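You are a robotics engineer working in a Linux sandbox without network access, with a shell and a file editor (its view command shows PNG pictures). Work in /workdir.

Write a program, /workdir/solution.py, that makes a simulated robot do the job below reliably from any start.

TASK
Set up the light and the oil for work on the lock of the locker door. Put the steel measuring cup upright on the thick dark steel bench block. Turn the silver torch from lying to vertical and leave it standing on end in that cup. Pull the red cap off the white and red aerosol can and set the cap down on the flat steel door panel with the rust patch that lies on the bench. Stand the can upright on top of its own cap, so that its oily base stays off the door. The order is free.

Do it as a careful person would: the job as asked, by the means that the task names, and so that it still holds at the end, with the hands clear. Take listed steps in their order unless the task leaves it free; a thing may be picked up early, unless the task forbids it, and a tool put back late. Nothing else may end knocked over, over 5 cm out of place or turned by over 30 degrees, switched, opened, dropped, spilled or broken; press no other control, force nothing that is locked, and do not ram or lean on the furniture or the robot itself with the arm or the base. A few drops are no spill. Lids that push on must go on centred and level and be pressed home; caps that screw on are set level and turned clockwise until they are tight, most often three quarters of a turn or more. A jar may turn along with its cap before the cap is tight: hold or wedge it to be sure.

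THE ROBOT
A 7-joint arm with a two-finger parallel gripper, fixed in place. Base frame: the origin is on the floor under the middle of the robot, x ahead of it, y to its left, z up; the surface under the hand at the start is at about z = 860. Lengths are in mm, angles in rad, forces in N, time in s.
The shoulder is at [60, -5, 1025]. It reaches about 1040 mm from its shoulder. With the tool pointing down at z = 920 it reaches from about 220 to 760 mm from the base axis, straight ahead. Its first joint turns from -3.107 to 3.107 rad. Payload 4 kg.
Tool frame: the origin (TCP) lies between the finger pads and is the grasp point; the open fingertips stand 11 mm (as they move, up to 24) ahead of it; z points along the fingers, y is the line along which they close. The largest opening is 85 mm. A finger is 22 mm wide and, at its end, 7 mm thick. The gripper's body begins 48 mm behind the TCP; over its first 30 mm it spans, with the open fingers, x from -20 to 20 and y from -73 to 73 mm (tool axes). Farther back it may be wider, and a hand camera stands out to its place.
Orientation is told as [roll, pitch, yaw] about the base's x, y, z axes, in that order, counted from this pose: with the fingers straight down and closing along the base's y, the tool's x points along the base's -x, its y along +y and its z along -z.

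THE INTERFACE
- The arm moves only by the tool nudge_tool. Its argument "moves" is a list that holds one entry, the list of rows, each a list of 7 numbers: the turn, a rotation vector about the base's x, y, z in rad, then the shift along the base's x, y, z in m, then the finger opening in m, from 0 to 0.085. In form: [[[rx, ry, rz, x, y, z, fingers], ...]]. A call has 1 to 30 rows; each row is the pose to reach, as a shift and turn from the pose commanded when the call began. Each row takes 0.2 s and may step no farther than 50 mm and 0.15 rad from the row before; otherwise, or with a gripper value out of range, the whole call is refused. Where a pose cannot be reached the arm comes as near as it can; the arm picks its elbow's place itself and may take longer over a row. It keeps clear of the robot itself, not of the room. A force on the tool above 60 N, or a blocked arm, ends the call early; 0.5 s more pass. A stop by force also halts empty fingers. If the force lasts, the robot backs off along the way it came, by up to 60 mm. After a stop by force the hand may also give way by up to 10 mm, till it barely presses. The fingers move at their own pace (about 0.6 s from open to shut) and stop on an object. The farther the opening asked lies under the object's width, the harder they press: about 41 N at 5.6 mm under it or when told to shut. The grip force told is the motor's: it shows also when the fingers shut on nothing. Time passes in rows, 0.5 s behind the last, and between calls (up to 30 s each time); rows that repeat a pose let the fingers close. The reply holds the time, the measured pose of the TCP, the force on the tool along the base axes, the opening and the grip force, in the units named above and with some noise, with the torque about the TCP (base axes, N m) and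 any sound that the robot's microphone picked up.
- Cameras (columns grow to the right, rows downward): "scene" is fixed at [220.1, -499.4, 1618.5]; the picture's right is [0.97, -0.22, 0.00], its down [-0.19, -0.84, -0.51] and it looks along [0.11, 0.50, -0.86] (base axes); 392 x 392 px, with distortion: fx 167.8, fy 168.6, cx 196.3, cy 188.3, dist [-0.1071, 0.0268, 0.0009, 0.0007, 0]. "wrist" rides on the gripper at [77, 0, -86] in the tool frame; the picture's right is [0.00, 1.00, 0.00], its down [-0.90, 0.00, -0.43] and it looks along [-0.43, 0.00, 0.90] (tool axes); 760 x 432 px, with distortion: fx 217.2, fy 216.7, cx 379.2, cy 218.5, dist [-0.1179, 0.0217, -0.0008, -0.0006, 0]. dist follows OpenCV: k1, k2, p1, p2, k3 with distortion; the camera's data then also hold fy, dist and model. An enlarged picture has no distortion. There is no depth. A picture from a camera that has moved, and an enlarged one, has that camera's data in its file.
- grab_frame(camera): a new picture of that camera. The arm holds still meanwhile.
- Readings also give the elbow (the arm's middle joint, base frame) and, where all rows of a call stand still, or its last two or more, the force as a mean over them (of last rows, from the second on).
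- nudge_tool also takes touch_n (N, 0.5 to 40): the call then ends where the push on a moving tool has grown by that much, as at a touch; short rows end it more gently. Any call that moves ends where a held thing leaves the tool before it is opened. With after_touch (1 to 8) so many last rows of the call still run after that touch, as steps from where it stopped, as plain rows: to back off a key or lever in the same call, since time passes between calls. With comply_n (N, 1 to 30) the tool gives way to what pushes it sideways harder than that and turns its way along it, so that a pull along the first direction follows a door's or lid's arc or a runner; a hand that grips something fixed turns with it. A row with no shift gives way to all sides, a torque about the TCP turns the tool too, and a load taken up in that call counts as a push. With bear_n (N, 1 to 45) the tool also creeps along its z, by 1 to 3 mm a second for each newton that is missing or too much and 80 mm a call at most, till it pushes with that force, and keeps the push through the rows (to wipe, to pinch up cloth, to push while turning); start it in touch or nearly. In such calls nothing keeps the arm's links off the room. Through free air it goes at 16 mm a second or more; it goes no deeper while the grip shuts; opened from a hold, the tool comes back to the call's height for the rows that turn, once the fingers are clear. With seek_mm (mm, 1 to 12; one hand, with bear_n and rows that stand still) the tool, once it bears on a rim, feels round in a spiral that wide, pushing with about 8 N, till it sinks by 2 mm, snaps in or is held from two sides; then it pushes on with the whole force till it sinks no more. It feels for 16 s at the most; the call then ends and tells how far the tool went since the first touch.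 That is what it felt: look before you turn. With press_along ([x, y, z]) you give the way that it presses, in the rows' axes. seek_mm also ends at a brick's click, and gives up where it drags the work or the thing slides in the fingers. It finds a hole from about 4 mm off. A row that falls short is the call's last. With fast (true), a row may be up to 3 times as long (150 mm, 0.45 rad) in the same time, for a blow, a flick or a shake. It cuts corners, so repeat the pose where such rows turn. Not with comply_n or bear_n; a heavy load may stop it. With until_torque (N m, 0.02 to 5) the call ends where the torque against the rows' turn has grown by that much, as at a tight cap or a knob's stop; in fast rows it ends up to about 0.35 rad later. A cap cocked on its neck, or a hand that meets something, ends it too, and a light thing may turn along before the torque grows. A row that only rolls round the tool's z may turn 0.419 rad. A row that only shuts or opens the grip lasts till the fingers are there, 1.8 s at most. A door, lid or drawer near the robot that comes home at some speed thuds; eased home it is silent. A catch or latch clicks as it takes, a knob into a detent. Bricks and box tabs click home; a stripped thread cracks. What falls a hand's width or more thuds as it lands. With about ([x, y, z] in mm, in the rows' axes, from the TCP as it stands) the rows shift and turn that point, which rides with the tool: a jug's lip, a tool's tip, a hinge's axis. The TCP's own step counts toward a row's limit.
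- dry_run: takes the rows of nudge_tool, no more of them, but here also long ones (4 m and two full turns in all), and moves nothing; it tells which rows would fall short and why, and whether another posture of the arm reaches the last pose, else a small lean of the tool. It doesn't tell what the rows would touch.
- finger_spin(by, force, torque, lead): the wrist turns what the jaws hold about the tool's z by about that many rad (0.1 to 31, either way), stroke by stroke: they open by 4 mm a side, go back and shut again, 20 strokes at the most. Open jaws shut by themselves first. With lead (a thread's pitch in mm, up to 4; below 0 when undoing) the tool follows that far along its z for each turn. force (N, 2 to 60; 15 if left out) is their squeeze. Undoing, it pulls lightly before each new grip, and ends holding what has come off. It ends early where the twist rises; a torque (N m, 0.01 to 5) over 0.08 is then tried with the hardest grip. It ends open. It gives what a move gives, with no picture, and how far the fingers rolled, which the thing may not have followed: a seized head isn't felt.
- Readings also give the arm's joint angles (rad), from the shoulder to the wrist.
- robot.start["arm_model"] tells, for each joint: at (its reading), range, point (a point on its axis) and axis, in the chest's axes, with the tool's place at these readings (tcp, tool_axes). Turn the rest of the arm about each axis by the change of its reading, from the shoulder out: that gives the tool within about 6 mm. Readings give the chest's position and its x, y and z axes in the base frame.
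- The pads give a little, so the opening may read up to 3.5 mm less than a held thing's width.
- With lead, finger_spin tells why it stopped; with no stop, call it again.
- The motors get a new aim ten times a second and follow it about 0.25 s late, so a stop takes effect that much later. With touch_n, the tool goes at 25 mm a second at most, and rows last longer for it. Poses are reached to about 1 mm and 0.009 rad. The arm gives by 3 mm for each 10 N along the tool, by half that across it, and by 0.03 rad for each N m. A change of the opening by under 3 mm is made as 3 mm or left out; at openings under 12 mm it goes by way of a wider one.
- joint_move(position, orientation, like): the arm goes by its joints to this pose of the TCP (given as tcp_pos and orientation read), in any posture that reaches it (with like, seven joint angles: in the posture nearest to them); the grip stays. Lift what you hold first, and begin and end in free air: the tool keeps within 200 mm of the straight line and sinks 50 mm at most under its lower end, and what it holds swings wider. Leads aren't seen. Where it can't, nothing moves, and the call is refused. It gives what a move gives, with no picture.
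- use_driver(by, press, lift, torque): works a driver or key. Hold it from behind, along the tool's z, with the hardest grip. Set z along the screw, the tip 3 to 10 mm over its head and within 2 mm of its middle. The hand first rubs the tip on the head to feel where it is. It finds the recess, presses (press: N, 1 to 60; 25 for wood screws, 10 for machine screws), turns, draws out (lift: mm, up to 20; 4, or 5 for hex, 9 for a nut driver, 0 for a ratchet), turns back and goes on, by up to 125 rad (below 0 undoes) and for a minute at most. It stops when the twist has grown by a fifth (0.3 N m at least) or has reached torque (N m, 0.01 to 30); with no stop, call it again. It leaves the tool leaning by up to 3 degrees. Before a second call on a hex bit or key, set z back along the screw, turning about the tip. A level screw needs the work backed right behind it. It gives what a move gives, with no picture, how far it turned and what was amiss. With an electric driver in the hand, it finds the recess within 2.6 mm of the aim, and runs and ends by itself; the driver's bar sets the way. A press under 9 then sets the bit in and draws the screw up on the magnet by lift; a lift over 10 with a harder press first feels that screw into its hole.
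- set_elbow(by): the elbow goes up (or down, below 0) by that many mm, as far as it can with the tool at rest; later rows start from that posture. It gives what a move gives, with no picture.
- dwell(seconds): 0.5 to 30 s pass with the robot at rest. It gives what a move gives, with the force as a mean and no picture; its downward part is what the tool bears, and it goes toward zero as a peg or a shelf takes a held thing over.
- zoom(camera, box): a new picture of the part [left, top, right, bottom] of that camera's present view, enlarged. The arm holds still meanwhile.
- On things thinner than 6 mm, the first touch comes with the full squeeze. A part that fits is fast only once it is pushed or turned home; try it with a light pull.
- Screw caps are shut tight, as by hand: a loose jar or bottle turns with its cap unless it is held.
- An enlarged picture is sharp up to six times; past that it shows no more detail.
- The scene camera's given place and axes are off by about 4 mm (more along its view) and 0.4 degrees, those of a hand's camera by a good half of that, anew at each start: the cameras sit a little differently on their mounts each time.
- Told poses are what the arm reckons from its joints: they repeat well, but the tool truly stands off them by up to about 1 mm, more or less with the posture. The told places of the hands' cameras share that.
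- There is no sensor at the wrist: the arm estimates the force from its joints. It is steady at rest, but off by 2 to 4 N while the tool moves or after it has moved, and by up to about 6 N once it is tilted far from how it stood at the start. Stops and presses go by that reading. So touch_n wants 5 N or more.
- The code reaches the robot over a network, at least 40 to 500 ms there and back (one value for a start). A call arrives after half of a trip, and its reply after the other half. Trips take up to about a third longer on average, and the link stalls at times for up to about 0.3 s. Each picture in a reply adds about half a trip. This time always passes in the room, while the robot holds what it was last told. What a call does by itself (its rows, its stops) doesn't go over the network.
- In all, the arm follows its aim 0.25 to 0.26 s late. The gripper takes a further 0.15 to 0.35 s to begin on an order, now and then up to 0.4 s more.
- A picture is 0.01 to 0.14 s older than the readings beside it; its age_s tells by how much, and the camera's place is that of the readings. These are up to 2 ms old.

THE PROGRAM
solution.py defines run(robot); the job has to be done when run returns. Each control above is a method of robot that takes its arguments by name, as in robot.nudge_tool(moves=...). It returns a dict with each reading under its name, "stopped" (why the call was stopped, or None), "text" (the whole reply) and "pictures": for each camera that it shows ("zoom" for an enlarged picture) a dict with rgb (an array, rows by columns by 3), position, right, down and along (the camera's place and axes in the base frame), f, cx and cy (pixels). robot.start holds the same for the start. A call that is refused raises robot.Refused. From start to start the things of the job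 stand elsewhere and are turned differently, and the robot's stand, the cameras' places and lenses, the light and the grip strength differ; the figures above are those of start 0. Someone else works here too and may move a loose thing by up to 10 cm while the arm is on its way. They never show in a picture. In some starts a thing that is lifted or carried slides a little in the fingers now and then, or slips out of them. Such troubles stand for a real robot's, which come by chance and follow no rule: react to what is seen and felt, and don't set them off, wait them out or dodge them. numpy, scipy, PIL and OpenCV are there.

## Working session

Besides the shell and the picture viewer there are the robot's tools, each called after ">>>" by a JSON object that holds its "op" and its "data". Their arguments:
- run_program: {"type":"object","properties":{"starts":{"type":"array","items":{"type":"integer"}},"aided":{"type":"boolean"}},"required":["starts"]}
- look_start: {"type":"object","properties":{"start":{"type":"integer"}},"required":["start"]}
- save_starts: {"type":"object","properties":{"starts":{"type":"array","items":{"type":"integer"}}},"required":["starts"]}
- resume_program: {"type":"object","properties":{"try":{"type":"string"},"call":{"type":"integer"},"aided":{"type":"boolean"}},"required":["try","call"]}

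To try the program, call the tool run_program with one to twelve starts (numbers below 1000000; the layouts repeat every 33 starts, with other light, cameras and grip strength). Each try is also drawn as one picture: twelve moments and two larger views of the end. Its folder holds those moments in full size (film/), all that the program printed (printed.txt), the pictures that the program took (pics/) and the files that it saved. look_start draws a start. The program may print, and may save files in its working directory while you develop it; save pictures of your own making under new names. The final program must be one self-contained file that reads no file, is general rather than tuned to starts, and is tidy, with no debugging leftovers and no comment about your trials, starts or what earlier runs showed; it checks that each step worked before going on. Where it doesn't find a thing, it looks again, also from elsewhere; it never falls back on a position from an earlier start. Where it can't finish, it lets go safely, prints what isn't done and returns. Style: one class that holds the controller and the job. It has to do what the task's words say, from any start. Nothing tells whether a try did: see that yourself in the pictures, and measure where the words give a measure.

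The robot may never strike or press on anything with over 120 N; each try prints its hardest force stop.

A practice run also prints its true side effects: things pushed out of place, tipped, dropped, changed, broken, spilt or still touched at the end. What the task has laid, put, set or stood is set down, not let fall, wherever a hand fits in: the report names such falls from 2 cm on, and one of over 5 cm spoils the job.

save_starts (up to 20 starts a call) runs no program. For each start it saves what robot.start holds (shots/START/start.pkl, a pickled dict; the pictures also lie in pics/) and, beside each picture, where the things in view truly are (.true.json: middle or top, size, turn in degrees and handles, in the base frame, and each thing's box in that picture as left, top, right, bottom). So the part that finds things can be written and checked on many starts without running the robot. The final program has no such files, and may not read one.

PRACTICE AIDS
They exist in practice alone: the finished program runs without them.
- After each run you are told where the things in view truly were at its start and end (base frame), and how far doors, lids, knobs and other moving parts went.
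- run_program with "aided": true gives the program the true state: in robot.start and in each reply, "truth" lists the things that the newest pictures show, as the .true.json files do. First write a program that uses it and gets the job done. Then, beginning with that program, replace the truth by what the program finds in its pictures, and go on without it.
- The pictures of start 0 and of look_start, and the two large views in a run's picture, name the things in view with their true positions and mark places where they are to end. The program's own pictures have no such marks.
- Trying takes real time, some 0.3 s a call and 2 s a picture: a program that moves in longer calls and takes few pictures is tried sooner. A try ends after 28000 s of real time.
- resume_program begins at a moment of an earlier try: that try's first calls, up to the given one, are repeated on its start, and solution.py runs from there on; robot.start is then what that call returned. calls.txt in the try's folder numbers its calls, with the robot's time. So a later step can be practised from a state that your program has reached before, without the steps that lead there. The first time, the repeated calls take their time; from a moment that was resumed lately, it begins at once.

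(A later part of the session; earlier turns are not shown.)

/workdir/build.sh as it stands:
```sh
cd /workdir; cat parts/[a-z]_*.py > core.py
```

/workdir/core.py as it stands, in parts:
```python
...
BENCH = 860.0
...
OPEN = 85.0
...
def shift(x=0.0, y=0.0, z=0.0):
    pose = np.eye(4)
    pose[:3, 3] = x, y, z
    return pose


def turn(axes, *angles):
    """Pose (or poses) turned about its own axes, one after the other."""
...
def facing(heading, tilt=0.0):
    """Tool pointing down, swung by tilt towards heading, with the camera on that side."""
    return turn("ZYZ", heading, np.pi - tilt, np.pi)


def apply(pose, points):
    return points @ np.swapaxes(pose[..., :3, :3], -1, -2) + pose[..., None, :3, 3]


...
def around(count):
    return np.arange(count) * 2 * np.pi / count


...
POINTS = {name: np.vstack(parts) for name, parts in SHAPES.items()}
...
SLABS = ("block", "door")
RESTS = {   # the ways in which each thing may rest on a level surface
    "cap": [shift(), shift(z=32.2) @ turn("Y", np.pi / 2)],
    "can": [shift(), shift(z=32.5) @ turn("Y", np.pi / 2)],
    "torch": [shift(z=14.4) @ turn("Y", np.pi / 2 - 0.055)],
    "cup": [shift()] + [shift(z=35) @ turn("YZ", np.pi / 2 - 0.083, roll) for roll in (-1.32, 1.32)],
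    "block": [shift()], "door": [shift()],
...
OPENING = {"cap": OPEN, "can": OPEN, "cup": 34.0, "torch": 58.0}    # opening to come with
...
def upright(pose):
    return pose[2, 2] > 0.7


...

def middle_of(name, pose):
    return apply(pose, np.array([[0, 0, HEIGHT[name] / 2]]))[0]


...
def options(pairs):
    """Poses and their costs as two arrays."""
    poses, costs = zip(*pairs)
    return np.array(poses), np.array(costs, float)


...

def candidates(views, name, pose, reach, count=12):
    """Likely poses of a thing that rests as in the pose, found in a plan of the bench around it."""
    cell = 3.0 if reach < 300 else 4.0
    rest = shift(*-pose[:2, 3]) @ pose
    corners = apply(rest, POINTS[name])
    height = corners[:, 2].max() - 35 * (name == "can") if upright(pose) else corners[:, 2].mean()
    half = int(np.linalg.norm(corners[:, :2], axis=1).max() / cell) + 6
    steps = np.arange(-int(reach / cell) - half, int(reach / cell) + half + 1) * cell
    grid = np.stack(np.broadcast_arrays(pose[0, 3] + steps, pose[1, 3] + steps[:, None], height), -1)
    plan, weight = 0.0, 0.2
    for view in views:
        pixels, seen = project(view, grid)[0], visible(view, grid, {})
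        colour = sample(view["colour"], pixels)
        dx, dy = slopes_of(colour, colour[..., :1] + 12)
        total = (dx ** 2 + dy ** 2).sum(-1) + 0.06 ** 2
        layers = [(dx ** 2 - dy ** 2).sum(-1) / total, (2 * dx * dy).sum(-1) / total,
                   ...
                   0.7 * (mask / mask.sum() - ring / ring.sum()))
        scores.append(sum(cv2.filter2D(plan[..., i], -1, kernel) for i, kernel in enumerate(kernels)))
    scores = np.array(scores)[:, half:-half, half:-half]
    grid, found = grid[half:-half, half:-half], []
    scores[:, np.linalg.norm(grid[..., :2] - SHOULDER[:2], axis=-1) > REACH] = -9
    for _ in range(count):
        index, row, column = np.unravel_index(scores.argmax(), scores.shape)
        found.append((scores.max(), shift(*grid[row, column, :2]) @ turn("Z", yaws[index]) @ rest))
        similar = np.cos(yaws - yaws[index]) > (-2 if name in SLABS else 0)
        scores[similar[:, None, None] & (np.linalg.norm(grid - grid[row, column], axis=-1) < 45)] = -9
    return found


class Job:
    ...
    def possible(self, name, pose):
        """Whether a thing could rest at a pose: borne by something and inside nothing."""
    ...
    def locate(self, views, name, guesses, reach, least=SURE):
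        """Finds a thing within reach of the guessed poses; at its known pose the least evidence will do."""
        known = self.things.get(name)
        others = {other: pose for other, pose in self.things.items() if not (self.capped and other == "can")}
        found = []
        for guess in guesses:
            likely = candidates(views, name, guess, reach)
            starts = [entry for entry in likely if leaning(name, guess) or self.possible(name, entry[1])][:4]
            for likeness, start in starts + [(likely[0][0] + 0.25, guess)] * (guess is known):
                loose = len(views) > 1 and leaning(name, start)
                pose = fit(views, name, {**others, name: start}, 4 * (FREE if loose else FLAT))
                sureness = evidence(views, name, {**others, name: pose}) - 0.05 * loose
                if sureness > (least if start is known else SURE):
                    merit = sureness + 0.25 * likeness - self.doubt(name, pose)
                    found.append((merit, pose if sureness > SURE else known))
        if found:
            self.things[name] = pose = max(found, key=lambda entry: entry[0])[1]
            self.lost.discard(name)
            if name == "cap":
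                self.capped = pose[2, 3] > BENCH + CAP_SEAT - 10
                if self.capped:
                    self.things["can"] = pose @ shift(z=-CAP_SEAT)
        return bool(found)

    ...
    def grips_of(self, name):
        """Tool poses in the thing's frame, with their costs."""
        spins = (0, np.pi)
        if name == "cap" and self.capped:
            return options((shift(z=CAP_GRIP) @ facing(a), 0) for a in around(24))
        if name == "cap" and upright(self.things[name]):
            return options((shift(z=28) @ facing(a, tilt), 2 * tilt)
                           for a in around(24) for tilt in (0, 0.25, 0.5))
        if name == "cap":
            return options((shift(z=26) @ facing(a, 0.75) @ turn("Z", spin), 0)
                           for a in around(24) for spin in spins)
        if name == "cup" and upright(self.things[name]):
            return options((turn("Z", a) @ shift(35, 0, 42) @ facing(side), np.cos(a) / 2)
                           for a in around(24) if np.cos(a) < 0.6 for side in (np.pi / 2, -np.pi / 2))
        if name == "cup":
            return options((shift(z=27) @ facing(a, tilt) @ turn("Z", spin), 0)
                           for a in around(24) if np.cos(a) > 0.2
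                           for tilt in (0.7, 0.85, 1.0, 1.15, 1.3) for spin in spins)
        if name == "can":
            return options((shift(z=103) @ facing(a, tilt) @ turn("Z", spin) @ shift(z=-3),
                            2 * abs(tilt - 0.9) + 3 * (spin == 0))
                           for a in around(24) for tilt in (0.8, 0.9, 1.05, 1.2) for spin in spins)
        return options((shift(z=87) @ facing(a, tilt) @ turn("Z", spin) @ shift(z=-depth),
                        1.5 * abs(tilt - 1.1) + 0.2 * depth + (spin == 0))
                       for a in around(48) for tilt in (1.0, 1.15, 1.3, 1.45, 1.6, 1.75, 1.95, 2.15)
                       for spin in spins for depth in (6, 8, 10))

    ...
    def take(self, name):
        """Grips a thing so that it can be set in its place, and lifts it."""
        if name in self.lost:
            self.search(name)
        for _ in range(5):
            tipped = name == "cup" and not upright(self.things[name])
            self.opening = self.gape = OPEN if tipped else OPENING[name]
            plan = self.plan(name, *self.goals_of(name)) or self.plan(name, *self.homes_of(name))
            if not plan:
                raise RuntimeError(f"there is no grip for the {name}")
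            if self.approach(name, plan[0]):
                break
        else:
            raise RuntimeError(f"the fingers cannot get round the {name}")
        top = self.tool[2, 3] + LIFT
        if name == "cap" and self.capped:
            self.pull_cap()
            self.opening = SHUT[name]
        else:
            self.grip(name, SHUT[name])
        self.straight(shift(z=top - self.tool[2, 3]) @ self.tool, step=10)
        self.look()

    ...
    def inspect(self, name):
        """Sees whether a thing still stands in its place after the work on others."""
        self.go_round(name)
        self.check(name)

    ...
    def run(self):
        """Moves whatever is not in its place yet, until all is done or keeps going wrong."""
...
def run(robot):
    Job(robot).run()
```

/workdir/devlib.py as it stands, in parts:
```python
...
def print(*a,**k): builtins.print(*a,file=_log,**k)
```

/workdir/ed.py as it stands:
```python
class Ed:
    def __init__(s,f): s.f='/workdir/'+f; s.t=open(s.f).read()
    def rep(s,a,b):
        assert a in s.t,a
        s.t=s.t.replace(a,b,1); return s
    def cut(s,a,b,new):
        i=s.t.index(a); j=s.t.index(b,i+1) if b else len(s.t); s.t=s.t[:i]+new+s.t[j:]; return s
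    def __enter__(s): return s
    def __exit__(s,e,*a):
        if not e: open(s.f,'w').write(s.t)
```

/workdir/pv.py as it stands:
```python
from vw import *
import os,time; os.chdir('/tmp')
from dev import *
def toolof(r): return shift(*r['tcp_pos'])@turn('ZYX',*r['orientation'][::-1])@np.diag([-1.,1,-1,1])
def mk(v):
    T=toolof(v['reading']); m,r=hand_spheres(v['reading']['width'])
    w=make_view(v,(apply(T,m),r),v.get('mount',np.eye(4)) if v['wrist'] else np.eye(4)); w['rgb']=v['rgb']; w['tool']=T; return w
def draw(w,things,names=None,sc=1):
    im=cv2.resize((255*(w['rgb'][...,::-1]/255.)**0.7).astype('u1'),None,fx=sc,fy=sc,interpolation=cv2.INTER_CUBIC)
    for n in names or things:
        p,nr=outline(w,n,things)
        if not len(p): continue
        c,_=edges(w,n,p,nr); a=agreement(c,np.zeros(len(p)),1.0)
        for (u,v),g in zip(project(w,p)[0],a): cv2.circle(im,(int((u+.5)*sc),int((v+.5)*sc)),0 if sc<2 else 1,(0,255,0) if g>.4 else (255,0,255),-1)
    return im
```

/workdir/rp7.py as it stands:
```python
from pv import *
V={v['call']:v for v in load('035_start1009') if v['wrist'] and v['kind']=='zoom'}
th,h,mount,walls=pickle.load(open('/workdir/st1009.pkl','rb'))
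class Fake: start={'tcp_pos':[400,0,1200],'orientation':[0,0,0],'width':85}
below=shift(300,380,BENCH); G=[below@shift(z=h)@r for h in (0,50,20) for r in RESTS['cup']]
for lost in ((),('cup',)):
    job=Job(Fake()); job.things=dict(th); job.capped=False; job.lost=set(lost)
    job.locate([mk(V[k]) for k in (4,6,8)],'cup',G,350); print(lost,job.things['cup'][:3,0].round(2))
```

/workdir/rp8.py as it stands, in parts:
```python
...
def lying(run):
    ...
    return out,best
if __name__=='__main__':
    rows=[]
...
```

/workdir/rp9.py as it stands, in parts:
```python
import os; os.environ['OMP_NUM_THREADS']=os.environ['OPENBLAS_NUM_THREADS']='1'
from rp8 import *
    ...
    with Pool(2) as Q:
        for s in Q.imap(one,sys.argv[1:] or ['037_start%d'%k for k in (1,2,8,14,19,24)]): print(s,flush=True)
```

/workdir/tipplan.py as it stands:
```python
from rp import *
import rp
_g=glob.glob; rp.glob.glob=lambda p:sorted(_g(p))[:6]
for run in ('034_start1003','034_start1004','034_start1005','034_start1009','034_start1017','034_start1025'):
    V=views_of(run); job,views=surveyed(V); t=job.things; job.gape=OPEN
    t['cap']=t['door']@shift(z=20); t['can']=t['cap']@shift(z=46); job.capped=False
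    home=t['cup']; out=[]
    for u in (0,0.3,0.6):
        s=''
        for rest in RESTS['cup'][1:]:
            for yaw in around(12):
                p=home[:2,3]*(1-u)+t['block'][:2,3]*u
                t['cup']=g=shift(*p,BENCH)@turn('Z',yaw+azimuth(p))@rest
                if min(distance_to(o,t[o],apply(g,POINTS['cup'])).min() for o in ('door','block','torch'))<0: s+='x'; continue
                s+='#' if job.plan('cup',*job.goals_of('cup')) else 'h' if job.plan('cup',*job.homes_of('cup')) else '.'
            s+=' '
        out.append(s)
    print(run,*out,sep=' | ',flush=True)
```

```bash
cd /workdir && cat > rp10.py <<'EOF'
import os; os.environ['OMP_NUM_THREADS']=os.environ['OPENBLAS_NUM_THREADS']='1'
from rp8 import *
import core,inspect; cv2.setNumThreads(1)
from multiprocessing import Pool
src=inspect.getsource(core.candidates)
def variant(*pairs):
    t=src
    for a,b in pairs:
        assert a in t,a; t=t.replace(a,b)
    g=dict(vars(core)); exec(t,g); return g['candidates']
NAR=('(-2 if name in SLABS else 0)','0.8')
VAR={'now':variant(),'narrow':variant(NAR),
 'h+12':variant(('corners[:, 2].mean()','corners[:, 2].mean()+12')),
 'narrow h+12':variant(NAR,('corners[:, 2].mean()','corners[:, 2].mean()+12')),
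 'narrow h-10':variant(NAR,('corners[:, 2].mean()','corners[:, 2].mean()-10'))}
def one(run):
    V,P=lying(run); high=[v for v in V if v['reading']['tcp_pos'][2]>1200][:3]
    W=[mk(v) for v in high]; th=dict(high[0]['things']); s=run[9:]
    rest=max(RESTS['cup'][1:],key=lambda r:r[2,1]*P[2,1]); g=shift(*th['cup'][:2,3],BENCH)@rest
    for k,f in VAR.items():
        C=f(W,'cup',g,350,24); d=[np.linalg.norm(apply(p,POINTS['cup'])-apply(P,POINTS['cup']),axis=1).max() for _,p in C]
        b=[np.linalg.norm(middle_of('cup',p)-middle_of('cup',P)) for _,p in C]
        i=int(np.argmin(d)); s+=' | %s rank%d d%d top%d'%(k,i,d[i],b[0])
    return s
if __name__=='__main__':
    with Pool(2) as Q:
        for s in Q.imap(one,['037_start%d'%k for k in (1,2,8,14,19,24)]): print(s,flush=True)
EOF
python3 rp10.py
```

```text
1 | now rank9 d17 top4 | narrow rank3 d10 top4 | h+12 rank10 d17 top3 | narrow h+12 rank2 d10 top3 | narrow h-10 rank3 d10 top221
2 | now rank13 d15 top2 | narrow rank2 d10 top2 | h+12 rank2 d7 top5 | narrow h+12 rank2 d7 top5 | narrow h-10 rank4 d10 top295
8 | now rank0 d1 top1 | narrow rank0 d1 top1 | h+12 rank0 d7 top7 | narrow h+12 rank0 d7 top7 | narrow h-10 rank2 d5 top342
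14 | now rank19 d16 top2 | narrow rank7 d4 top2 | h+12 rank14 d17 top2 | narrow h+12 rank7 d16 top2 | narrow h-10 rank7 d5 top2
19 | now rank0 d8 top6 | narrow rank0 d8 top6 | h+12 rank0 d11 top8 | narrow h+12 rank0 d11 top8 | narrow h-10 rank0 d12 top9
24 | now rank3 d168 top370 | narrow rank13 d29 top370 | h+12 rank2 d163 top353 | narrow h+12 rank7 d5 top353 | narrow h-10 rank16 d4 top231
```

```bash
cd /workdir && python3 - <<'EOF'
from ed import Ed
import glob
def where(s):
    return [f for f in sorted(glob.glob('parts/*.py')) if s in open(f).read()][0]
def rep(a,b):
    with Ed(where(a)) as e: e.rep(a,b)
rep('''def middle_of(name, pose):''','''def tipped(name, pose):
    return name == "cup" and not upright(pose)


def middle_of(name, pose):''')
rep('count=12','count=16')
rep('''    height = corners[:, 2].max() - 35 * (name == "can") if upright(pose) else corners[:, 2].mean()
''','''    height = corners[:, 2].max() - 35 * (name == "can") if upright(pose) else corners[:, 2].mean()
    height += 12 * tipped(name, pose)   # its lower flanks mirror the bench
''')
rep('''(-2 if name in SLABS else 0)''','''(-2 if name in SLABS else 0.8 * tipped(name, pose))''')
rep('''self.possible(name, entry[1])][:4]
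''','''self.possible(name, entry[1])]
            starts = starts if tipped(name, guess) else starts[:4]
''')
rep('''        if name == "cup" and upright(self.things[name]):
            return options((turn("Z", a) @ shift(35, 0, 42) @ facing(side), np.cos(a) / 2)
                           for a in around(24) if np.cos(a) < 0.6 for side in (np.pi / 2, -np.pi / 2))
        if name == "cup":
            return options((shift(z=27) @ facing(a, tilt) @ turn("Z", spin), 0)
                           for a in around(24) if np.cos(a) > 0.2
                           for tilt in (0.7, 0.85, 1.0, 1.15, 1.3) for spin in spins)
''','''        if tipped(name, self.things[name]):
            return options((shift(z=27) @ facing(a, tilt), 0)
                           for a in around(24) if np.cos(a) > 0.2 for tilt in (0.85, 1.0, 1.15, 1.3))
        if name == "cup":
            return options((turn("Z", a) @ shift(35, 0, 42) @ facing(side), np.cos(a) / 2)
                           for a in around(24) if np.cos(a) < 0.6 for side in (np.pi / 2, -np.pi / 2))
''')
rep('''            tipped = name == "cup" and not upright(self.things[name])
            self.opening = self.gape = OPEN if tipped else OPENING[name]
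''','''            self.opening = self.gape = OPEN if tipped(name, self.things[name]) else OPENING[name]
''')
EOF
sh build.sh; awk 'length>110' core.py; time python3 rp9.py; python3 rp7.py; python3 tipplan.py
```

```text
1 | 3 ok true0.43 got0.46 wrong0.32
2 | 3 ok true0.47 got0.51 wrong0.29
8 | 3 BAD true0.44 got0.43 wrong0.46
14 | 3 ok true0.49 got0.51 wrong0.40
19 | 3 ok true0.48 got0.51 wrong0.40
24 | 3 ok true0.40 got0.42 wrong0.29
() [ 0.88 -0.42 -0.25]
('cup',) [-0.89  0.38 -0.25]
034_start1003 | ############ ############  | ############ ############  | ############ ############ 
034_start1004 | ############ ############  | ############ ############  | #####xxx#### #xx###.##### 
034_start1005 | ############ ############  | #####x###### xx##########  | xxxxxxxx###x xxxxxxxx###x 
034_start1009 | ############ ############  | ############ ############  | #x##xx###### xx##.######x 
034_start1017 | ############ ############  | ############ ############  | ####x####### x########### 
034_start1025 | ############ ############  | ############ ############  | ############ ############ 
real	0m17.389s
user	0m25.499s
sys	0m0.398s
```

```bash
cd /workdir && grep -hE "WRONG|UNSEEN" runs/03[67]_*/log.txt | grep -v " cup " | cut -c1-120; timeout 400 python3 rp4.py 34 | grep 034_; cp tipsol.py solution.py
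```

```text
034_start1003 11s | cup r554 0.69 rival r664 0.16 | torch r632 0.54 rival r661 0.32
034_start1004 11s | cup r545 0.61 rival r688 0.16 | torch r755 0.56 rival r869 0.34
034_start1005 11s | cup r365 0.63 rival r642 0.14 | torch r686 0.59 rival r714 0.34
034_start1006 11s | cup r454 0.49 rival r671 0.19 | torch r644 0.67 rival r681 0.45
034_start1007 11s | cup r451 0.72 rival r638 0.19 | torch r716 0.46 rival r830 0.32
034_start1009 11s | cup r322 0.51 rival r217 0.15 | torch r637 0.46 rival r942 0.31
034_start1010 11s | cup r375 0.43 rival r583 0.24 | torch r555 0.71 rival r597 0.43
034_start1012 10s | cup r510 0.76 rival r644 0.23 | torch r616 0.61 rival r937 0.31
034_start1015 10s | cup r416 0.63 rival r812 0.12 | torch r745 0.58 rival r210 0.12
034_start1017 10s | cup r401 0.69 rival r612 0.22 | torch r583 0.58 rival r865 0.15
034_start1020 10s | cup r501 0.65 rival r194 0.15 | torch r665 0.64 rival r970 0.21
034_start1025 10s | cup r470 0.74 rival r750 0.18 | torch r756 0.44 rival r868 0.32
```

>>> {"op": "run_program", "data": {"starts": [14,24,4,11,17,29], "aided": true}}

```text
start 14: the program ran to its end; ended at 301 s after 171 calls; force stops 0; side effects: none; picture: runs/038_start14/film.png
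truly, at the start (base frame, mm): measuring cup middle [593.0, 157.0, 886.0], turned -57.0 degrees; steel bench block middle [269.0, 327.0, 885.0], turned -124.0 degrees; torch middle [798.0, -141.0, 882.0], turned 123.0 degrees; penetrating oil can middle [344.0, 204.0, 941.0], turned -23.0 degrees; locker box door panel middle [466.0, 574.0, 870.0], turned -47.0 degrees; lid middle [344.0, 204.0, 1013.0], turned -23.0 degrees
truly, at the end (base frame, mm): measuring cup middle [282.0, 367.0, 936.0], turned 71.0 degrees; steel bench block middle [269.0, 327.0, 885.0], turned -124.0 degrees; torch middle [268.0, 327.0, 997.0], turned 138.0 degrees; penetrating oil can middle [488.0, 549.0, 1006.0], turned -55.0 degrees; locker box door panel middle [466.0, 574.0, 870.0], turned -47.0 degrees; lid middle [488.0, 550.0, 903.0], turned 8.0 degrees; locker box door stop middle [619.0, 630.0, 985.0], turned to 40.0 degrees (shut -45.0, open 60.0); left fixing tab middle [709.0, 667.0, 1125.0], turned to 50.0 degrees (shut 0.0, open 60.0); spare locker key middle [562.0, 371.0, 862.0], turned 25.0 degrees; locker box hinge middle [805.0, 445.0, 985.0], turned to 0.0 degrees (shut 0.0, open 95.0); screw tray middle [661.0, 308.0, 869.0], turned -45.0 degrees; right fixing tab middle [871.0, 504.0, 1125.0], turned to 50.0 degrees (shut 0.0, open 60.0); steel locker box middle [804.0, 596.0, 987.0], turned -45.0 degrees; screwdriver middle [787.0, 213.0, 872.0], turned 35.0 degrees
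truly, parts that move: left bench drawer slides from 0 (shut) to 320 (open) mm: 0 at the start, 0 to 0 on the way, 0 at the end; locker box door stop turns from -45 (shut) to 60 (open) degrees: 40 at the start, 40 to 40 on the way, 40 at the end; left fixing tab turns from 0 (shut) to 60 (open) degrees: 50 at the start, 50 to 50 on the way, 50 at the end; locker box hinge turns from 0 (shut) to 95 (open) degrees: 0 at the start, 0 to 0 on the way, 0 at the end; locker box door lock barrel turns from 0 (shut) to 360 (open) degrees: -0 at the start, -0 to -0 on the way, -0 at the end; right fixing tab turns from 0 (shut) to 60 (open) degrees: 50 at the start, 50 to 50 on the way, 50 at the end; bent end of the strip turns from 0 (shut) to 60 (open) degrees: 35 at the start, 35 to 35 on the way, 35 at the end; vice jaw slides from 0 (shut) to 80 (open) mm: 0 at the start, 0 to 0 on the way, 0 at the end

start 24: the program ran to its end; ended at 1515 s after 594 calls; force stops 0; side effects: thinning cup tipped; picture: runs/038_start24/film.png
truly, at the start (base frame, mm): measuring cup middle [492.0, 110.0, 886.0], turned -57.0 degrees; steel bench block middle [172.0, 460.0, 885.0], turned -49.0 degrees; torch middle [716.0, -90.0, 882.0], turned -73.0 degrees; penetrating oil can middle [337.0, 350.0, 941.0], turned -106.0 degrees; locker box door panel middle [430.0, 610.0, 870.0], turned -47.0 degrees; lid middle [337.0, 350.0, 1013.0], turned -106.0 degrees
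truly, at the end (base frame, mm): measuring cup middle [438.0, 276.0, 887.0], turned 45.0 degrees; steel bench block middle [172.0, 460.0, 885.0], turned -49.0 degrees; torch middle [716.0, -90.0, 882.0], turned -73.0 degrees; penetrating oil can middle [410.0, 589.0, 1006.0], turned -139.0 degrees; locker box door panel middle [430.0, 610.0, 870.0], turned -47.0 degrees; lid middle [409.0, 589.0, 903.0], turned -111.0 degrees; locker box door stop middle [583.0, 665.0, 985.0], turned to 40.0 degrees (shut -45.0, open 60.0); spare locker key middle [527.0, 407.0, 862.0], turned 25.0 degrees; left fixing tab middle [673.0, 702.0, 1125.0], turned to 50.0 degrees (shut 0.0, open 60.0); screw tray middle [626.0, 343.0, 869.0], turned -45.0 degrees; locker box hinge middle [770.0, 480.0, 985.0], turned to 0.0 degrees (shut 0.0, open 95.0); right fixing tab middle [836.0, 539.0, 1125.0], turned to 50.0 degrees (shut 0.0, open 60.0); steel locker box middle [769.0, 631.0, 987.0], turned -45.0 degrees
truly, parts that move: locker box door stop turns from -45 (shut) to 60 (open) degrees: 40 at the start, 40 to 40 on the way, 40 at the end; left bench drawer slides from 0 (shut) to 320 (open) mm: 0 at the start, 0 to 0 on the way, 0 at the end; middle bench drawer slides from 0 (shut) to 320 (open) mm: 0 at the start, 0 to 0 on the way, 0 at the end; left fixing tab turns from 0 (shut) to 60 (open) degrees: 50 at the start, 50 to 50 on the way, 50 at the end; locker box door lock barrel turns from 0 (shut) to 360 (open) degrees: -0 at the start, -0 to -0 on the way, 0 at the end; locker box hinge turns from 0 (shut) to 95 (open) degrees: 0 at the start, 0 to 0 on the way, 0 at the end; right fixing tab turns from 0 (shut) to 60 (open) degrees: 50 at the start, 50 to 50 on the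 way, 50 at the end
move: the fingers cannot get round the cup
move: the fingers cannot get round the cup
move: the fingers cannot get round the cup
move: the fingers cannot get round the cup
move: the fingers cannot get round the cup
move: the fingers cannot get round the cup
Not done: the cup does not stand on the block.
Not done: the torch does not stand on the cup.

start 4: the program ran to its end; ended at 272 s after 156 calls; force stops 0; side effects: none; picture: runs/038_start4/film.png
truly, at the start (base frame, mm): measuring cup middle [499.0, 121.0, 886.0], turned 43.0 degrees; steel bench block middle [183.0, 554.0, 885.0], turned 148.0 degrees; torch middle [631.0, -32.0, 882.0], turned 65.0 degrees; penetrating oil can middle [411.0, 212.0, 941.0], turned 173.0 degrees; locker box door panel middle [501.0, 539.0, 870.0], turned -47.0 degrees; lid middle [411.0, 212.0, 1013.0], turned 173.0 degrees
truly, at the end (base frame, mm): measuring cup middle [186.0, 597.0, 936.0], turned 89.0 degrees; steel bench block middle [183.0, 554.0, 885.0], turned 148.0 degrees; torch middle [182.0, 555.0, 997.0], turned 144.0 degrees; penetrating oil can middle [502.0, 541.0, 1006.0], turned -111.0 degrees; locker box door panel middle [501.0, 539.0, 870.0], turned -47.0 degrees; lid middle [501.0, 541.0, 903.0], turned -155.0 degrees; locker box door stop middle [654.0, 595.0, 985.0], turned to 40.0 degrees (shut -45.0, open 60.0); left fixing tab middle [744.0, 631.0, 1125.0], turned to 50.0 degrees (shut 0.0, open 60.0); spare locker key middle [597.0, 336.0, 862.0], turned 25.0 degrees; locker box hinge middle [840.0, 409.0, 985.0], turned to 0.0 degrees (shut 0.0, open 95.0); screw tray middle [696.0, 273.0, 869.0], turned -45.0 degrees; right fixing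 tab middle [907.0, 469.0, 1125.0], turned to 50.0 degrees (shut 0.0, open 60.0); steel locker box middle [840.0, 560.0, 987.0], turned -45.0 degrees
truly, parts that move: middle bench drawer slides from 0 (shut) to 320 (open) mm: 0 at the start, 0 to 0 on the way, 0 at the end; left bench drawer slides from 0 (shut) to 320 (open) mm: 0 at the start, 0 to 0 on the way, 0 at the end; locker box door stop turns from -45 (shut) to 60 (open) degrees: 40 at the start, 40 to 40 on the way, 40 at the end; left fixing tab turns from 0 (shut) to 60 (open) degrees: 50 at the start, 50 to 50 on the way, 50 at the end; locker box hinge turns from 0 (shut) to 95 (open) degrees: 0 at the start, 0 to 0 on the way, 0 at the end; locker box door lock barrel turns from 0 (shut) to 360 (open) degrees: -0 at the start, -0 to -0 on the way, -0 at the end; right bench drawer slides from 0 (shut) to 320 (open) mm: 0 at the start, 0 to 0 on the way, 0 at the end; right fixing tab turns from 0 (shut) to 60 (open) degrees: 50 at the start, 50 to 50 on the way, 50 at the end
move: the cup has left the fingers

start 11: the program ran to its end; ended at 294 s after 156 calls; force stops 0; side effects: none; picture: runs/038_start11/film.png
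truly, at the start (base frame, mm): measuring cup middle [535.0, 195.0, 886.0], turned -138.0 degrees; steel bench block middle [199.0, 358.0, 885.0], turned 135.0 degrees; torch middle [695.0, -36.0, 882.0], turned 27.0 degrees; penetrating oil can middle [414.0, 214.0, 941.0], turned -110.0 degrees; locker box door panel middle [466.0, 574.0, 870.0], turned -47.0 degrees; lid middle [414.0, 214.0, 1013.0], turned -110.0 degrees; spare locker key middle [562.0, 371.0, 862.0], turned 25.0 degrees
truly, at the end (base frame, mm): measuring cup middle [241.0, 364.0, 936.0], turned 10.0 degrees; steel bench block middle [199.0, 358.0, 885.0], turned 135.0 degrees; torch middle [203.0, 357.0, 997.0], turned 170.0 degrees; penetrating oil can middle [489.0, 549.0, 1006.0], turned -52.0 degrees; locker box door panel middle [466.0, 574.0, 870.0], turned -47.0 degrees; lid middle [489.0, 549.0, 903.0], turned -79.0 degrees; locker box door stop middle [619.0, 630.0, 985.0], turned to 40.0 degrees (shut -45.0, open 60.0); left fixing tab middle [709.0, 667.0, 1125.0], turned to 50.0 degrees (shut 0.0, open 60.0); spare locker key middle [562.0, 371.0, 862.0], turned 25.0 degrees; locker box hinge middle [805.0, 445.0, 985.0], turned to 0.0 degrees (shut 0.0, open 95.0); screw tray middle [661.0, 308.0, 869.0], turned -45.0 degrees; right fixing tab middle [871.0, 504.0, 1125.0], turned to 50.0 degrees (shut 0.0, open 60.0); steel locker box middle [804.0, 596.0, 987.0], turned -45.0 degrees; screwdriver middle [787.0, 213.0, 872.0], turned 35.0 degrees
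truly, parts that move: middle bench drawer slides from 0 (shut) to 320 (open) mm: 0 at the start, 0 to 0 on the way, 0 at the end; left bench drawer slides from 0 (shut) to 320 (open) mm: 0 at the start, 0 to 0 on the way, 0 at the end; locker box door stop turns from -45 (shut) to 60 (open) degrees: 40 at the start, 40 to 40 on the way, 40 at the end; locker box hinge turns from 0 (shut) to 95 (open) degrees: 0 at the start, 0 to 0 on the way, 0 at the end; locker box door lock barrel turns from 0 (shut) to 360 (open) degrees: -0 at the start, -0 to -0 on the way, 0 at the end; left fixing tab turns from 0 (shut) to 60 (open) degrees: 50 at the start, 50 to 50 on the way, 50 at the end; right fixing tab turns from 0 (shut) to 60 (open) degrees: 50 at the start, 50 to 50 on the way, 50 at the end; right bench drawer slides from 0 (shut) to 320 (open) mm: 0 at the start, 0 to 0 on the way, 0 at the end
move: the cup has left the fingers
move: no tip
move: the torch has left the fingers

start 17: the program ran to its end; ended at 620 s after 260 calls; force stops 0; side effects: thinning cup is still touched; picture: runs/038_start17/film.png
truly, at the start (base frame, mm): measuring cup middle [517.0, 97.0, 886.0], turned 77.0 degrees; steel bench block middle [121.0, 441.0, 885.0], turned -38.0 degrees; torch middle [744.0, -203.0, 882.0], turned -176.0 degrees; penetrating oil can middle [361.0, 367.0, 941.0], turned -177.0 degrees; locker box door panel middle [466.0, 504.0, 870.0], turned -47.0 degrees; lid middle [361.0, 367.0, 1013.0], turned -177.0 degrees
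truly, at the end (base frame, mm): measuring cup middle [562.0, 76.0, 930.0], turned 72.0 degrees; steel bench block middle [121.0, 441.0, 885.0], turned -38.0 degrees; torch middle [744.0, -203.0, 882.0], turned -176.0 degrees; penetrating oil can middle [466.0, 503.0, 1006.0], turned 164.0 degrees; locker box door panel middle [466.0, 504.0, 870.0], turned -47.0 degrees; lid middle [467.0, 503.0, 903.0], turned 178.0 degrees; hinge screw middle [675.0, 207.0, 865.0], turned -155.0 degrees; screwdriver middle [787.0, 143.0, 872.0], turned 35.0 degrees; hinge screw middle [618.0, 249.0, 865.0], turned -25.0 degrees; screw tray middle [661.0, 237.0, 869.0], turned -45.0 degrees; hinge screw middle [669.0, 251.0, 865.0], turned 55.0 degrees; hinge screw middle [651.0, 278.0, 865.0], turned -105.0 degrees; spare locker key middle [562.0, 301.0, 862.0], turned 25.0 degrees; steel offcut middle [864.0, -51.0, 866.0], turned -40.0 degrees; locker box hinge middle [805.0, 374.0, 985.0], turned to 0.0 degrees (shut 0.0, open 95.0)
truly, parts that move: locker box door stop turns from -45 (shut) to 60 (open) degrees: 40 at the start, 40 to 40 on the way, 40 at the end; left fixing tab turns from 0 (shut) to 60 (open) degrees: 50 at the start, 50 to 50 on the way, 50 at the end; left bench drawer slides from 0 (shut) to 320 (open) mm: 0 at the start, 0 to 0 on the way, 0 at the end; locker box door lock barrel turns from 0 (shut) to 360 (open) degrees: -0 at the start, -0 to -0 on the way, 0 at the end; locker box hinge turns from 0 (shut) to 95 (open) degrees: 0 at the start, 0 to 0 on the way, 0 at the end; middle bench drawer slides from 0 (shut) to 320 (open) mm: 0 at the start, 0 to 0 on the way, 0 at the end; right fixing tab turns from 0 (shut) to 60 (open) degrees: 50 at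 the start, 50 to 50 on the way, 50 at the end
move: there is no clear way
move: there is no clear way
move: there is no clear way
move: there is no clear way
move: there is no clear way
move: there is no clear way
put_back: the arm fell short
put_back: the arm fell short
put_back: the arm fell short
put_back: the arm fell short
put_back: the arm fell short
put_back: the arm fell short
put_back: the arm fell short
put_back: the arm fell short
put_back: the arm fell short
put_back: the arm fell short
put_back: the arm fell short
put_back: the arm fell short
put_back: the arm fell short
put_back: the arm fell short
put_back: the arm fell short
put_back: the arm fell short
put_back: the arm fell short
put_back: the arm fell short
put_back: the arm fell short
put_back: the arm fell short
put_back: the arm fell short
put_back: the arm fell short
put_back: the arm fell short
put_back: the arm fell short
put_back: the arm fell short
put_back: the arm fell short
put_back: the arm fell short
put_back: the arm fell short
put_back: the arm fell short
put_back: the arm fell short
put_back: the arm fell short
put_back: the arm fell short
let_go: the arm fell short
Not done: the cup does not stand on the block.
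Not done: the torch does not stand on the cup.

start 29: the program ran to its end; ended at 423 s after 183 calls; force stops 0; side effects: none; picture: runs/038_start29/film.png
truly, at the start (base frame, mm): measuring cup middle [428.0, 204.0, 886.0], turned 61.0 degrees; steel bench block middle [58.0, 596.0, 885.0], turned 136.0 degrees; torch middle [503.0, 99.0, 882.0], turned 54.0 degrees; penetrating oil can middle [387.0, 376.0, 941.0], turned 63.0 degrees; locker box door panel middle [430.0, 610.0, 870.0], turned -47.0 degrees; lid middle [387.0, 376.0, 1013.0], turned 63.0 degrees; spare locker key middle [527.0, 407.0, 862.0], turned 25.0 degrees
truly, at the end (base frame, mm): measuring cup middle [67.0, 637.0, 936.0], turned 76.0 degrees; steel bench block middle [58.0, 596.0, 885.0], turned 136.0 degrees; torch middle [57.0, 596.0, 997.0], turned 159.0 degrees; penetrating oil can middle [409.0, 589.0, 1006.0], turned 111.0 degrees; locker box door panel middle [430.0, 610.0, 870.0], turned -47.0 degrees; lid middle [409.0, 589.0, 903.0], turned 70.0 degrees; locker box door stop middle [583.0, 665.0, 985.0], turned to 40.0 degrees (shut -45.0, open 60.0); spare locker key middle [527.0, 407.0, 862.0], turned 25.0 degrees; left fixing tab middle [673.0, 702.0, 1125.0], turned to 50.0 degrees (shut 0.0, open 60.0); locker box hinge middle [770.0, 480.0, 985.0], turned to 0.0 degrees (shut 0.0, open 95.0); screw tray middle [626.0, 343.0, 869.0], turned -45.0 degrees; right fixing tab middle [836.0, 539.0, 1125.0], turned to 50.0 degrees (shut 0.0, open 60.0); steel locker box middle [769.0, 631.0, 987.0], turned -45.0 degrees
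truly, parts that move: locker box door stop turns from -45 (shut) to 60 (open) degrees: 40 at the start, 40 to 40 on the way, 40 at the end; locker box hinge turns from 0 (shut) to 95 (open) degrees: 0 at the start, 0 to 0 on the way, 0 at the end; left fixing tab turns from 0 (shut) to 60 (open) degrees: 50 at the start, 50 to 50 on the way, 50 at the end; locker box door lock barrel turns from 0 (shut) to 360 (open) degrees: -0 at the start, -0 to -0 on the way, 0 at the end; left bench drawer slides from 0 (shut) to 320 (open) mm: 0 at the start, 0 to 0 on the way, 0 at the end; middle bench drawer slides from 0 (shut) to 320 (open) mm: 0 at the start, 0 to 0 on the way, 0 at the end; right fixing tab turns from 0 (shut) to 60 (open) degrees: 50 at the start, 50 to 50 on the way, 50 at the end
```

```bash
cd /workdir && cp core_034.py solution.py; grep -H "TIP" runs/038_*/log.txt; echo == 24; awk '/TIPPED/{f=1} f' runs/038_start24/log.txt | grep -v "zoom wrist *$" | sed -E 's/, /,/g' | cut -c1-170 | head -26; echo == 17; awk '/TIPPED/{f=1} f' runs/038_start17/log.txt | grep -v "zoom wrist *$" | sed -E 's/, /,/g' | cut -c1-210 | head -42
```

```text
runs/038_start11/log.txt:NO TIP
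runs/038_start14/log.txt:TIPPED mouth 229 [458. 250. 897.] [-0.96  0.09 -0.25]
runs/038_start17/log.txt:TIPPED mouth 1 [348. 299. 897.] [-0.69  0.68 -0.25]
runs/038_start24/log.txt:TIPPED mouth 102 [408. 247. 897.] [ 0.69  0.68 -0.25]
runs/038_start29/log.txt:TIPPED mouth 206 [285. 337. 897.] [-0.97  0.09 -0.25]
== 24
TIPPED mouth 102 [408. 247. 897.] [ 0.69  0.68 -0.25]
102 t183 tip recover fingers [384,271,991.3] q [1.0,0.3,0.0,1.7,0.4,1.2,1.3] F [0,-1,2] w 85.3 0  
103 t184 tip recover straight [366,286,1088.1] q [1.0,0.3,-0.0,1.4,0.3,1.5,1.3] F [1,1,2] w 85.3 0  
104 t188 earch views_round travel [417,159,1229.5] q [0.4,0.2,0.2,1.1,-0.3,1.8,1.4] F [1,1,-1] w 85.3 0  
106 t192 earch views_round travel [387,351,1230.6] q [1.1,0.3,0.3,1.0,0.1,1.6,-0.6] F [2,0,1] w 85.3 0  
108 t195 earch views_round travel [529,103,1229.7] q [0.3,0.3,0.4,1.0,-0.3,1.7,0.8] F [2,0,0] w 85.3 0  
  SEE take.search cup 0.41 m0.19 lying err [4.3,6.6,-0.6] 
110 t209 take approach travel [388,277,991.7] q [0.9,0.4,0.0,1.7,0.4,1.2,1.3] F [1,2,3] w 85.3 0  
  SEE take.approach cup 0.53 m0.27 lying err [0.8,1.2,-0.6] 
112 t213 take approach straight [395,261,949.3] q [0.9,0.4,0.0,1.8,0.4,1.1,1.2] F [1,0,3] w 85.3 0  
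  SEE take.approach cup 0.40 m0.23 lying err [0.7,1.6,-0.6] 
114 t216 take approach straight [398,259,939.1] q [0.9,0.4,0.0,1.8,0.4,1.0,1.2] F [0,1,2] w 85.3 0  
115 t218 take approach straight [409,247,897.2] q [0.9,0.5,0.0,1.8,0.4,0.9,1.2] F [0,0,3] w 85.3 0  
  SEE take.approach cup 0.21 m0.06 lying err [0.7,1.6,-0.6] UNSEEN
117 t222 take approach straight [391,264,963.3] q [0.9,0.4,-0.0,1.7,0.4,1.1,1.2] F [1,0,3] w 85.3 0  
118 t225 earch views_round travel [417,157,1230.4] q [0.3,0.2,0.2,1.1,-0.3,1.8,1.4] F [2,0,-2] w 85.3 0  
120 t230 earch views_round travel [280,357,1229.6] q [1.3,0.2,0.1,1.1,0.3,1.8,-1.3] F [1,0,2] w 85.3 0  
122 t234 earch views_round travel [529,103,1230.3] q [-0.1,0.3,-0.3,1.0,-0.1,1.6,0.6] F [1,0,1] w 85.3 0  
  SEE take.approach.search cup 0.44 m0.14 lying err [1.2,4.0,-0.6] 
124 t248 take approach travel [384,274,991.8] q [0.5,0.4,-0.6,1.7,0.6,1.3,1.1] F [1,1,3] w 85.3 0  
  SEE take.approach cup 0.55 m0.25 lying err [0.8,1.1,-0.6] 
126 t251 take approach straight [396,261,948.7] q [0.5,0.5,-0.5,1.7,0.6,1.2,1.0] F [1,0,2] w 85.3 0  
  SEE take.approach cup 0.41 m0.19 lying err [0.6,1.7,-0.6] 
128 t254 take approach straight [397,258,939.3] q [0.5,0.5,-0.5,1.8,0.6,1.1,1.0] F [0,1,2] w 85.3 0  
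129 t257 take approach straight [409,249,897.3] q [0.5,0.5,-0.5,1.8,0.7,1.0,1.0] F [0,0,2] w 85.3 0  
  SEE take.approach cup 0.21 m0.02 lying err [0.6,1.7,-0.6] UNSEEN
== 17
TIPPED mouth 1 [348. 299. 897.] [-0.69  0.68 -0.25]
114 t202 tip recover fingers [398,318,982.4] q [0.5,0.8,-0.3,0.9,-0.0,1.9,0.1] F [0,1,1] w 85.3 0  
115 t204 tip recover straight [432,331,1072.6] q [0.5,0.8,-0.3,0.7,-0.0,2.0,0.2] F [0,2,-1] w 85.3 0  
116 t207 earch views_round travel [376,229,1229.1] q [0.0,0.2,-0.5,1.1,-0.2,1.8,1.3] F [1,2,0] w 85.3 0  
118 t212 earch views_round travel [208,415,1231.1] q [1.2,0.3,-0.4,1.0,0.4,1.8,-1.4] F [2,0,-1] w 85.3 0  
120 t216 earch views_round travel [440,88,1230.3] q [-0.7,0.3,-1.1,1.1,-0.0,1.7,1.1] F [0,2,0] w 85.3 0  
121 t219 earch views_round unwind [440,88,1230.1] q [-0.0,0.2,-0.0,1.1,-0.3,1.8,1.4] F [0,2,-1] w 85.3 0  
  SEE take.search cup 0.45 m0.01 lying err [4.3,-0.8,-0.6] 
123 t232 take approach travel [387,330,985.2] q [0.8,0.8,0.1,1.0,-0.0,1.9,0.0] F [1,1,0] w 85.3 0  
  SEE take.approach cup 0.58 m0.37 lying err [-1.2,1.7,-0.6] 
125 t235 take approach straight [366,319,946.5] q [0.8,0.8,0.0,1.2,-0.0,1.7,0.0] F [0,1,1] w 85.3 0  
  SEE take.approach cup 0.38 m0.23 lying err [-1.2,2.0,-0.6] 
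127 t237 take approach straight [364,316,936.8] q [0.8,0.8,0.0,1.2,-0.0,1.7,0.0] F [0,1,0] w 85.3 0  
128 t240 take approach straight [349,301,896.7] q [0.8,0.8,0.0,1.3,-0.0,1.5,0.0] F [0,-1,1] w 85.3 0  
  SEE take.approach cup 0.34 m0.10 lying err [-1.2,2.0,-0.6] 
130 t242 take approach straight [348,301,897.9] q [0.8,0.8,0.0,1.3,-0.0,1.5,0.0] F [0,0,1] w 85.3 0  
131 t244 take grip fingers [348,301,898.1] q [0.8,0.8,0.0,1.3,-0.0,1.5,0.0] F [0,0,3] w 76.4 26  
132 t246 take straight [348,301,959.1] q [0.8,0.7,0.0,1.3,-0.0,1.7,0.0] F [0,1,-1] w 76.4 26  | cup in hand [  4. -41.  11.] y136 t86
133 zoom wrist | cup in hand [  4. -40.  10.] y136 t86
  HAND take cup 0.38 lying err [-0.9,1.8,-1.4]
PRINT move: there is no clear way
PRINT move: there is no clear way
PRINT move: there is no clear way
PRINT move: there is no clear way
PRINT move: there is no clear way
PRINT move: there is no clear way
134 t254 put_back travel [570,53,996.9] q [0.6,0.2,0.4,2.4,2.6,0.4,-2.7] F [4,-2,0] w 76.4 26  | cup in hand [  3. -40.  10.] y74 t8
135 t256 put_back travel [576,17,1003.6] q [0.2,0.3,-0.0,2.4,2.6,0.8,-2.8] F [2,-2,-2] w 76.4 26  | cup in hand [  3. -41.  11.] y68 t9
136 t262 put_back straight [547,35,946.5] q [-0.6,1.1,-1.5,2.5,2.3,1.7,-2.1] F [4,-2,-2] w 76.4 25  | cup in hand [  4. -41.  11.] y72 t5 out of reach,approached as far as the arm can: row 24 (row 24: joint 4 a
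137 t263 put_back straight [546,36,944.0] q [-0.6,1.1,-1.5,2.5,2.3,1.7,-2.1] F [4,-2,0] w 76.4 26  | cup in hand [  4. -41.  10.] y72 t5 out of reach,approached as far as the arm can: row 1 (row 1: joint 4 at i
PRINT put_back: the arm fell short
138 t265 put_back travel [576,17,1003.3] q [-0.6,1.0,-1.6,2.4,2.2,1.7,-2.0] F [3,0,-1] w 76.4 26  | cup in hand [  3. -41.  10.] y67 t9
139 t268 put_back travel [576,17,1003.1] q [-0.7,1.0,-1.6,2.4,2.2,1.6,-2.0] F [3,-1,0] w 76.4 26  | cup in hand [  4. -41.  10.] y67 t9
140 t274 put_back straight [547,35,945.8] q [-0.6,1.1,-1.5,2.5,2.3,1.7,-2.1] F [4,-1,-1] w 76.4 25  | cup in hand [  4. -40.  10.] y72 t5 out of reach,approached as far as the arm can: row 24 (row 24: joint 4 a
141 t275 put_back straight [546,36,943.5] q [-0.6,1.1,-1.5,2.5,2.3,1.7,-2.1] F [4,1,-1] w 76.4 25  | cup in hand [  4. -41.  11.] y72 t5 out of reach,approached as far as the arm can: row 1 (row 1: joint 4 at i
PRINT put_back: the arm fell short
142 t277 put_back travel [576,17,1003.9] q [-0.6,1.0,-1.6,2.4,2.2,1.7,-2.0] F [4,0,0] w 76.4 25  | cup in hand [  4. -41.  10.] y67 t9
143 t280 put_back travel [576,17,1003.6] q [-0.6,1.0,-1.6,2.4,2.2,1.7,-2.0] F [3,-1,-1] w 76.4 26  | cup in hand [  4. -41.  10.] y67 t9
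144 t286 put_back straight [546,35,946.1] q [-0.6,1.1,-1.5,2.5,2.3,1.7,-2.1] F [1,-2,-1] w 76.4 26  | cup in hand [  4. -41.  10.] y72 t5 out of reach,approached as far as the arm can: row 24 (row 24: joint 4 a
145 t287 put_back straight [546,36,944.1] q [-0.6,1.1,-1.5,2.5,2.3,1.7,-2.1] F [3,-3,0] w 76.4 25  | cup in hand [  4. -40.  10.] y72 t5 out of reach,approached as far as the arm can: row 1 (row 1: joint 4 at i
PRINT put_back: the arm fell short
146 t289 put_back travel [576,17,1004.3] q [-0.7,1.0,-1.6,2.4,2.2,1.6,-2.0] F [3,-2,-1] w 76.4 25  | cup in hand [  3. -41.  11.] y68 t9
```

```bash
cd /workdir && for s in 14 4 11 29; do echo "== $s"; awk '/TIP/{f=1} f' runs/038_start$s/log.txt | grep -E "SEE.*(search|approach) cup|PRINT|MOVED cup" | sed -E 's/ q \[[^]]*\]//; s/, /,/g' | cut -c1-130 | head -12; done; python3 rp8.py 038_start24 038_start17
```

```text
== 14
  SEE take.search cup 0.52 m0.11 lying err [-2.1,-1.4,-0.6] 
  SEE take.approach cup 0.65 m0.29 lying err [-0.2,-0.1,-0.6] 
  SEE take.approach cup 0.64 m0.27 lying err [-0.3,-1.5,-0.6] 
  SEE take.approach cup 0.50 m0.14 lying err [0.1,-1.5,-0.6] 
== 4
== 11
PRINT move: no tip
PRINT move: the torch has left the fingers
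== 29
  SEE take.search cup 0.53 m0.18 lying err [-0.4,-0.4,-0.6] 
  SEE take.approach cup 0.69 m0.30 lying err [-3.2,-0.4,-0.6] 
  SEE take.approach cup 0.65 m0.26 lying err [-2.5,-0.1,-0.6] 
  SEE take.approach cup 0.58 m0.13 lying err [-2.5,-0.4,-0.6] 
```

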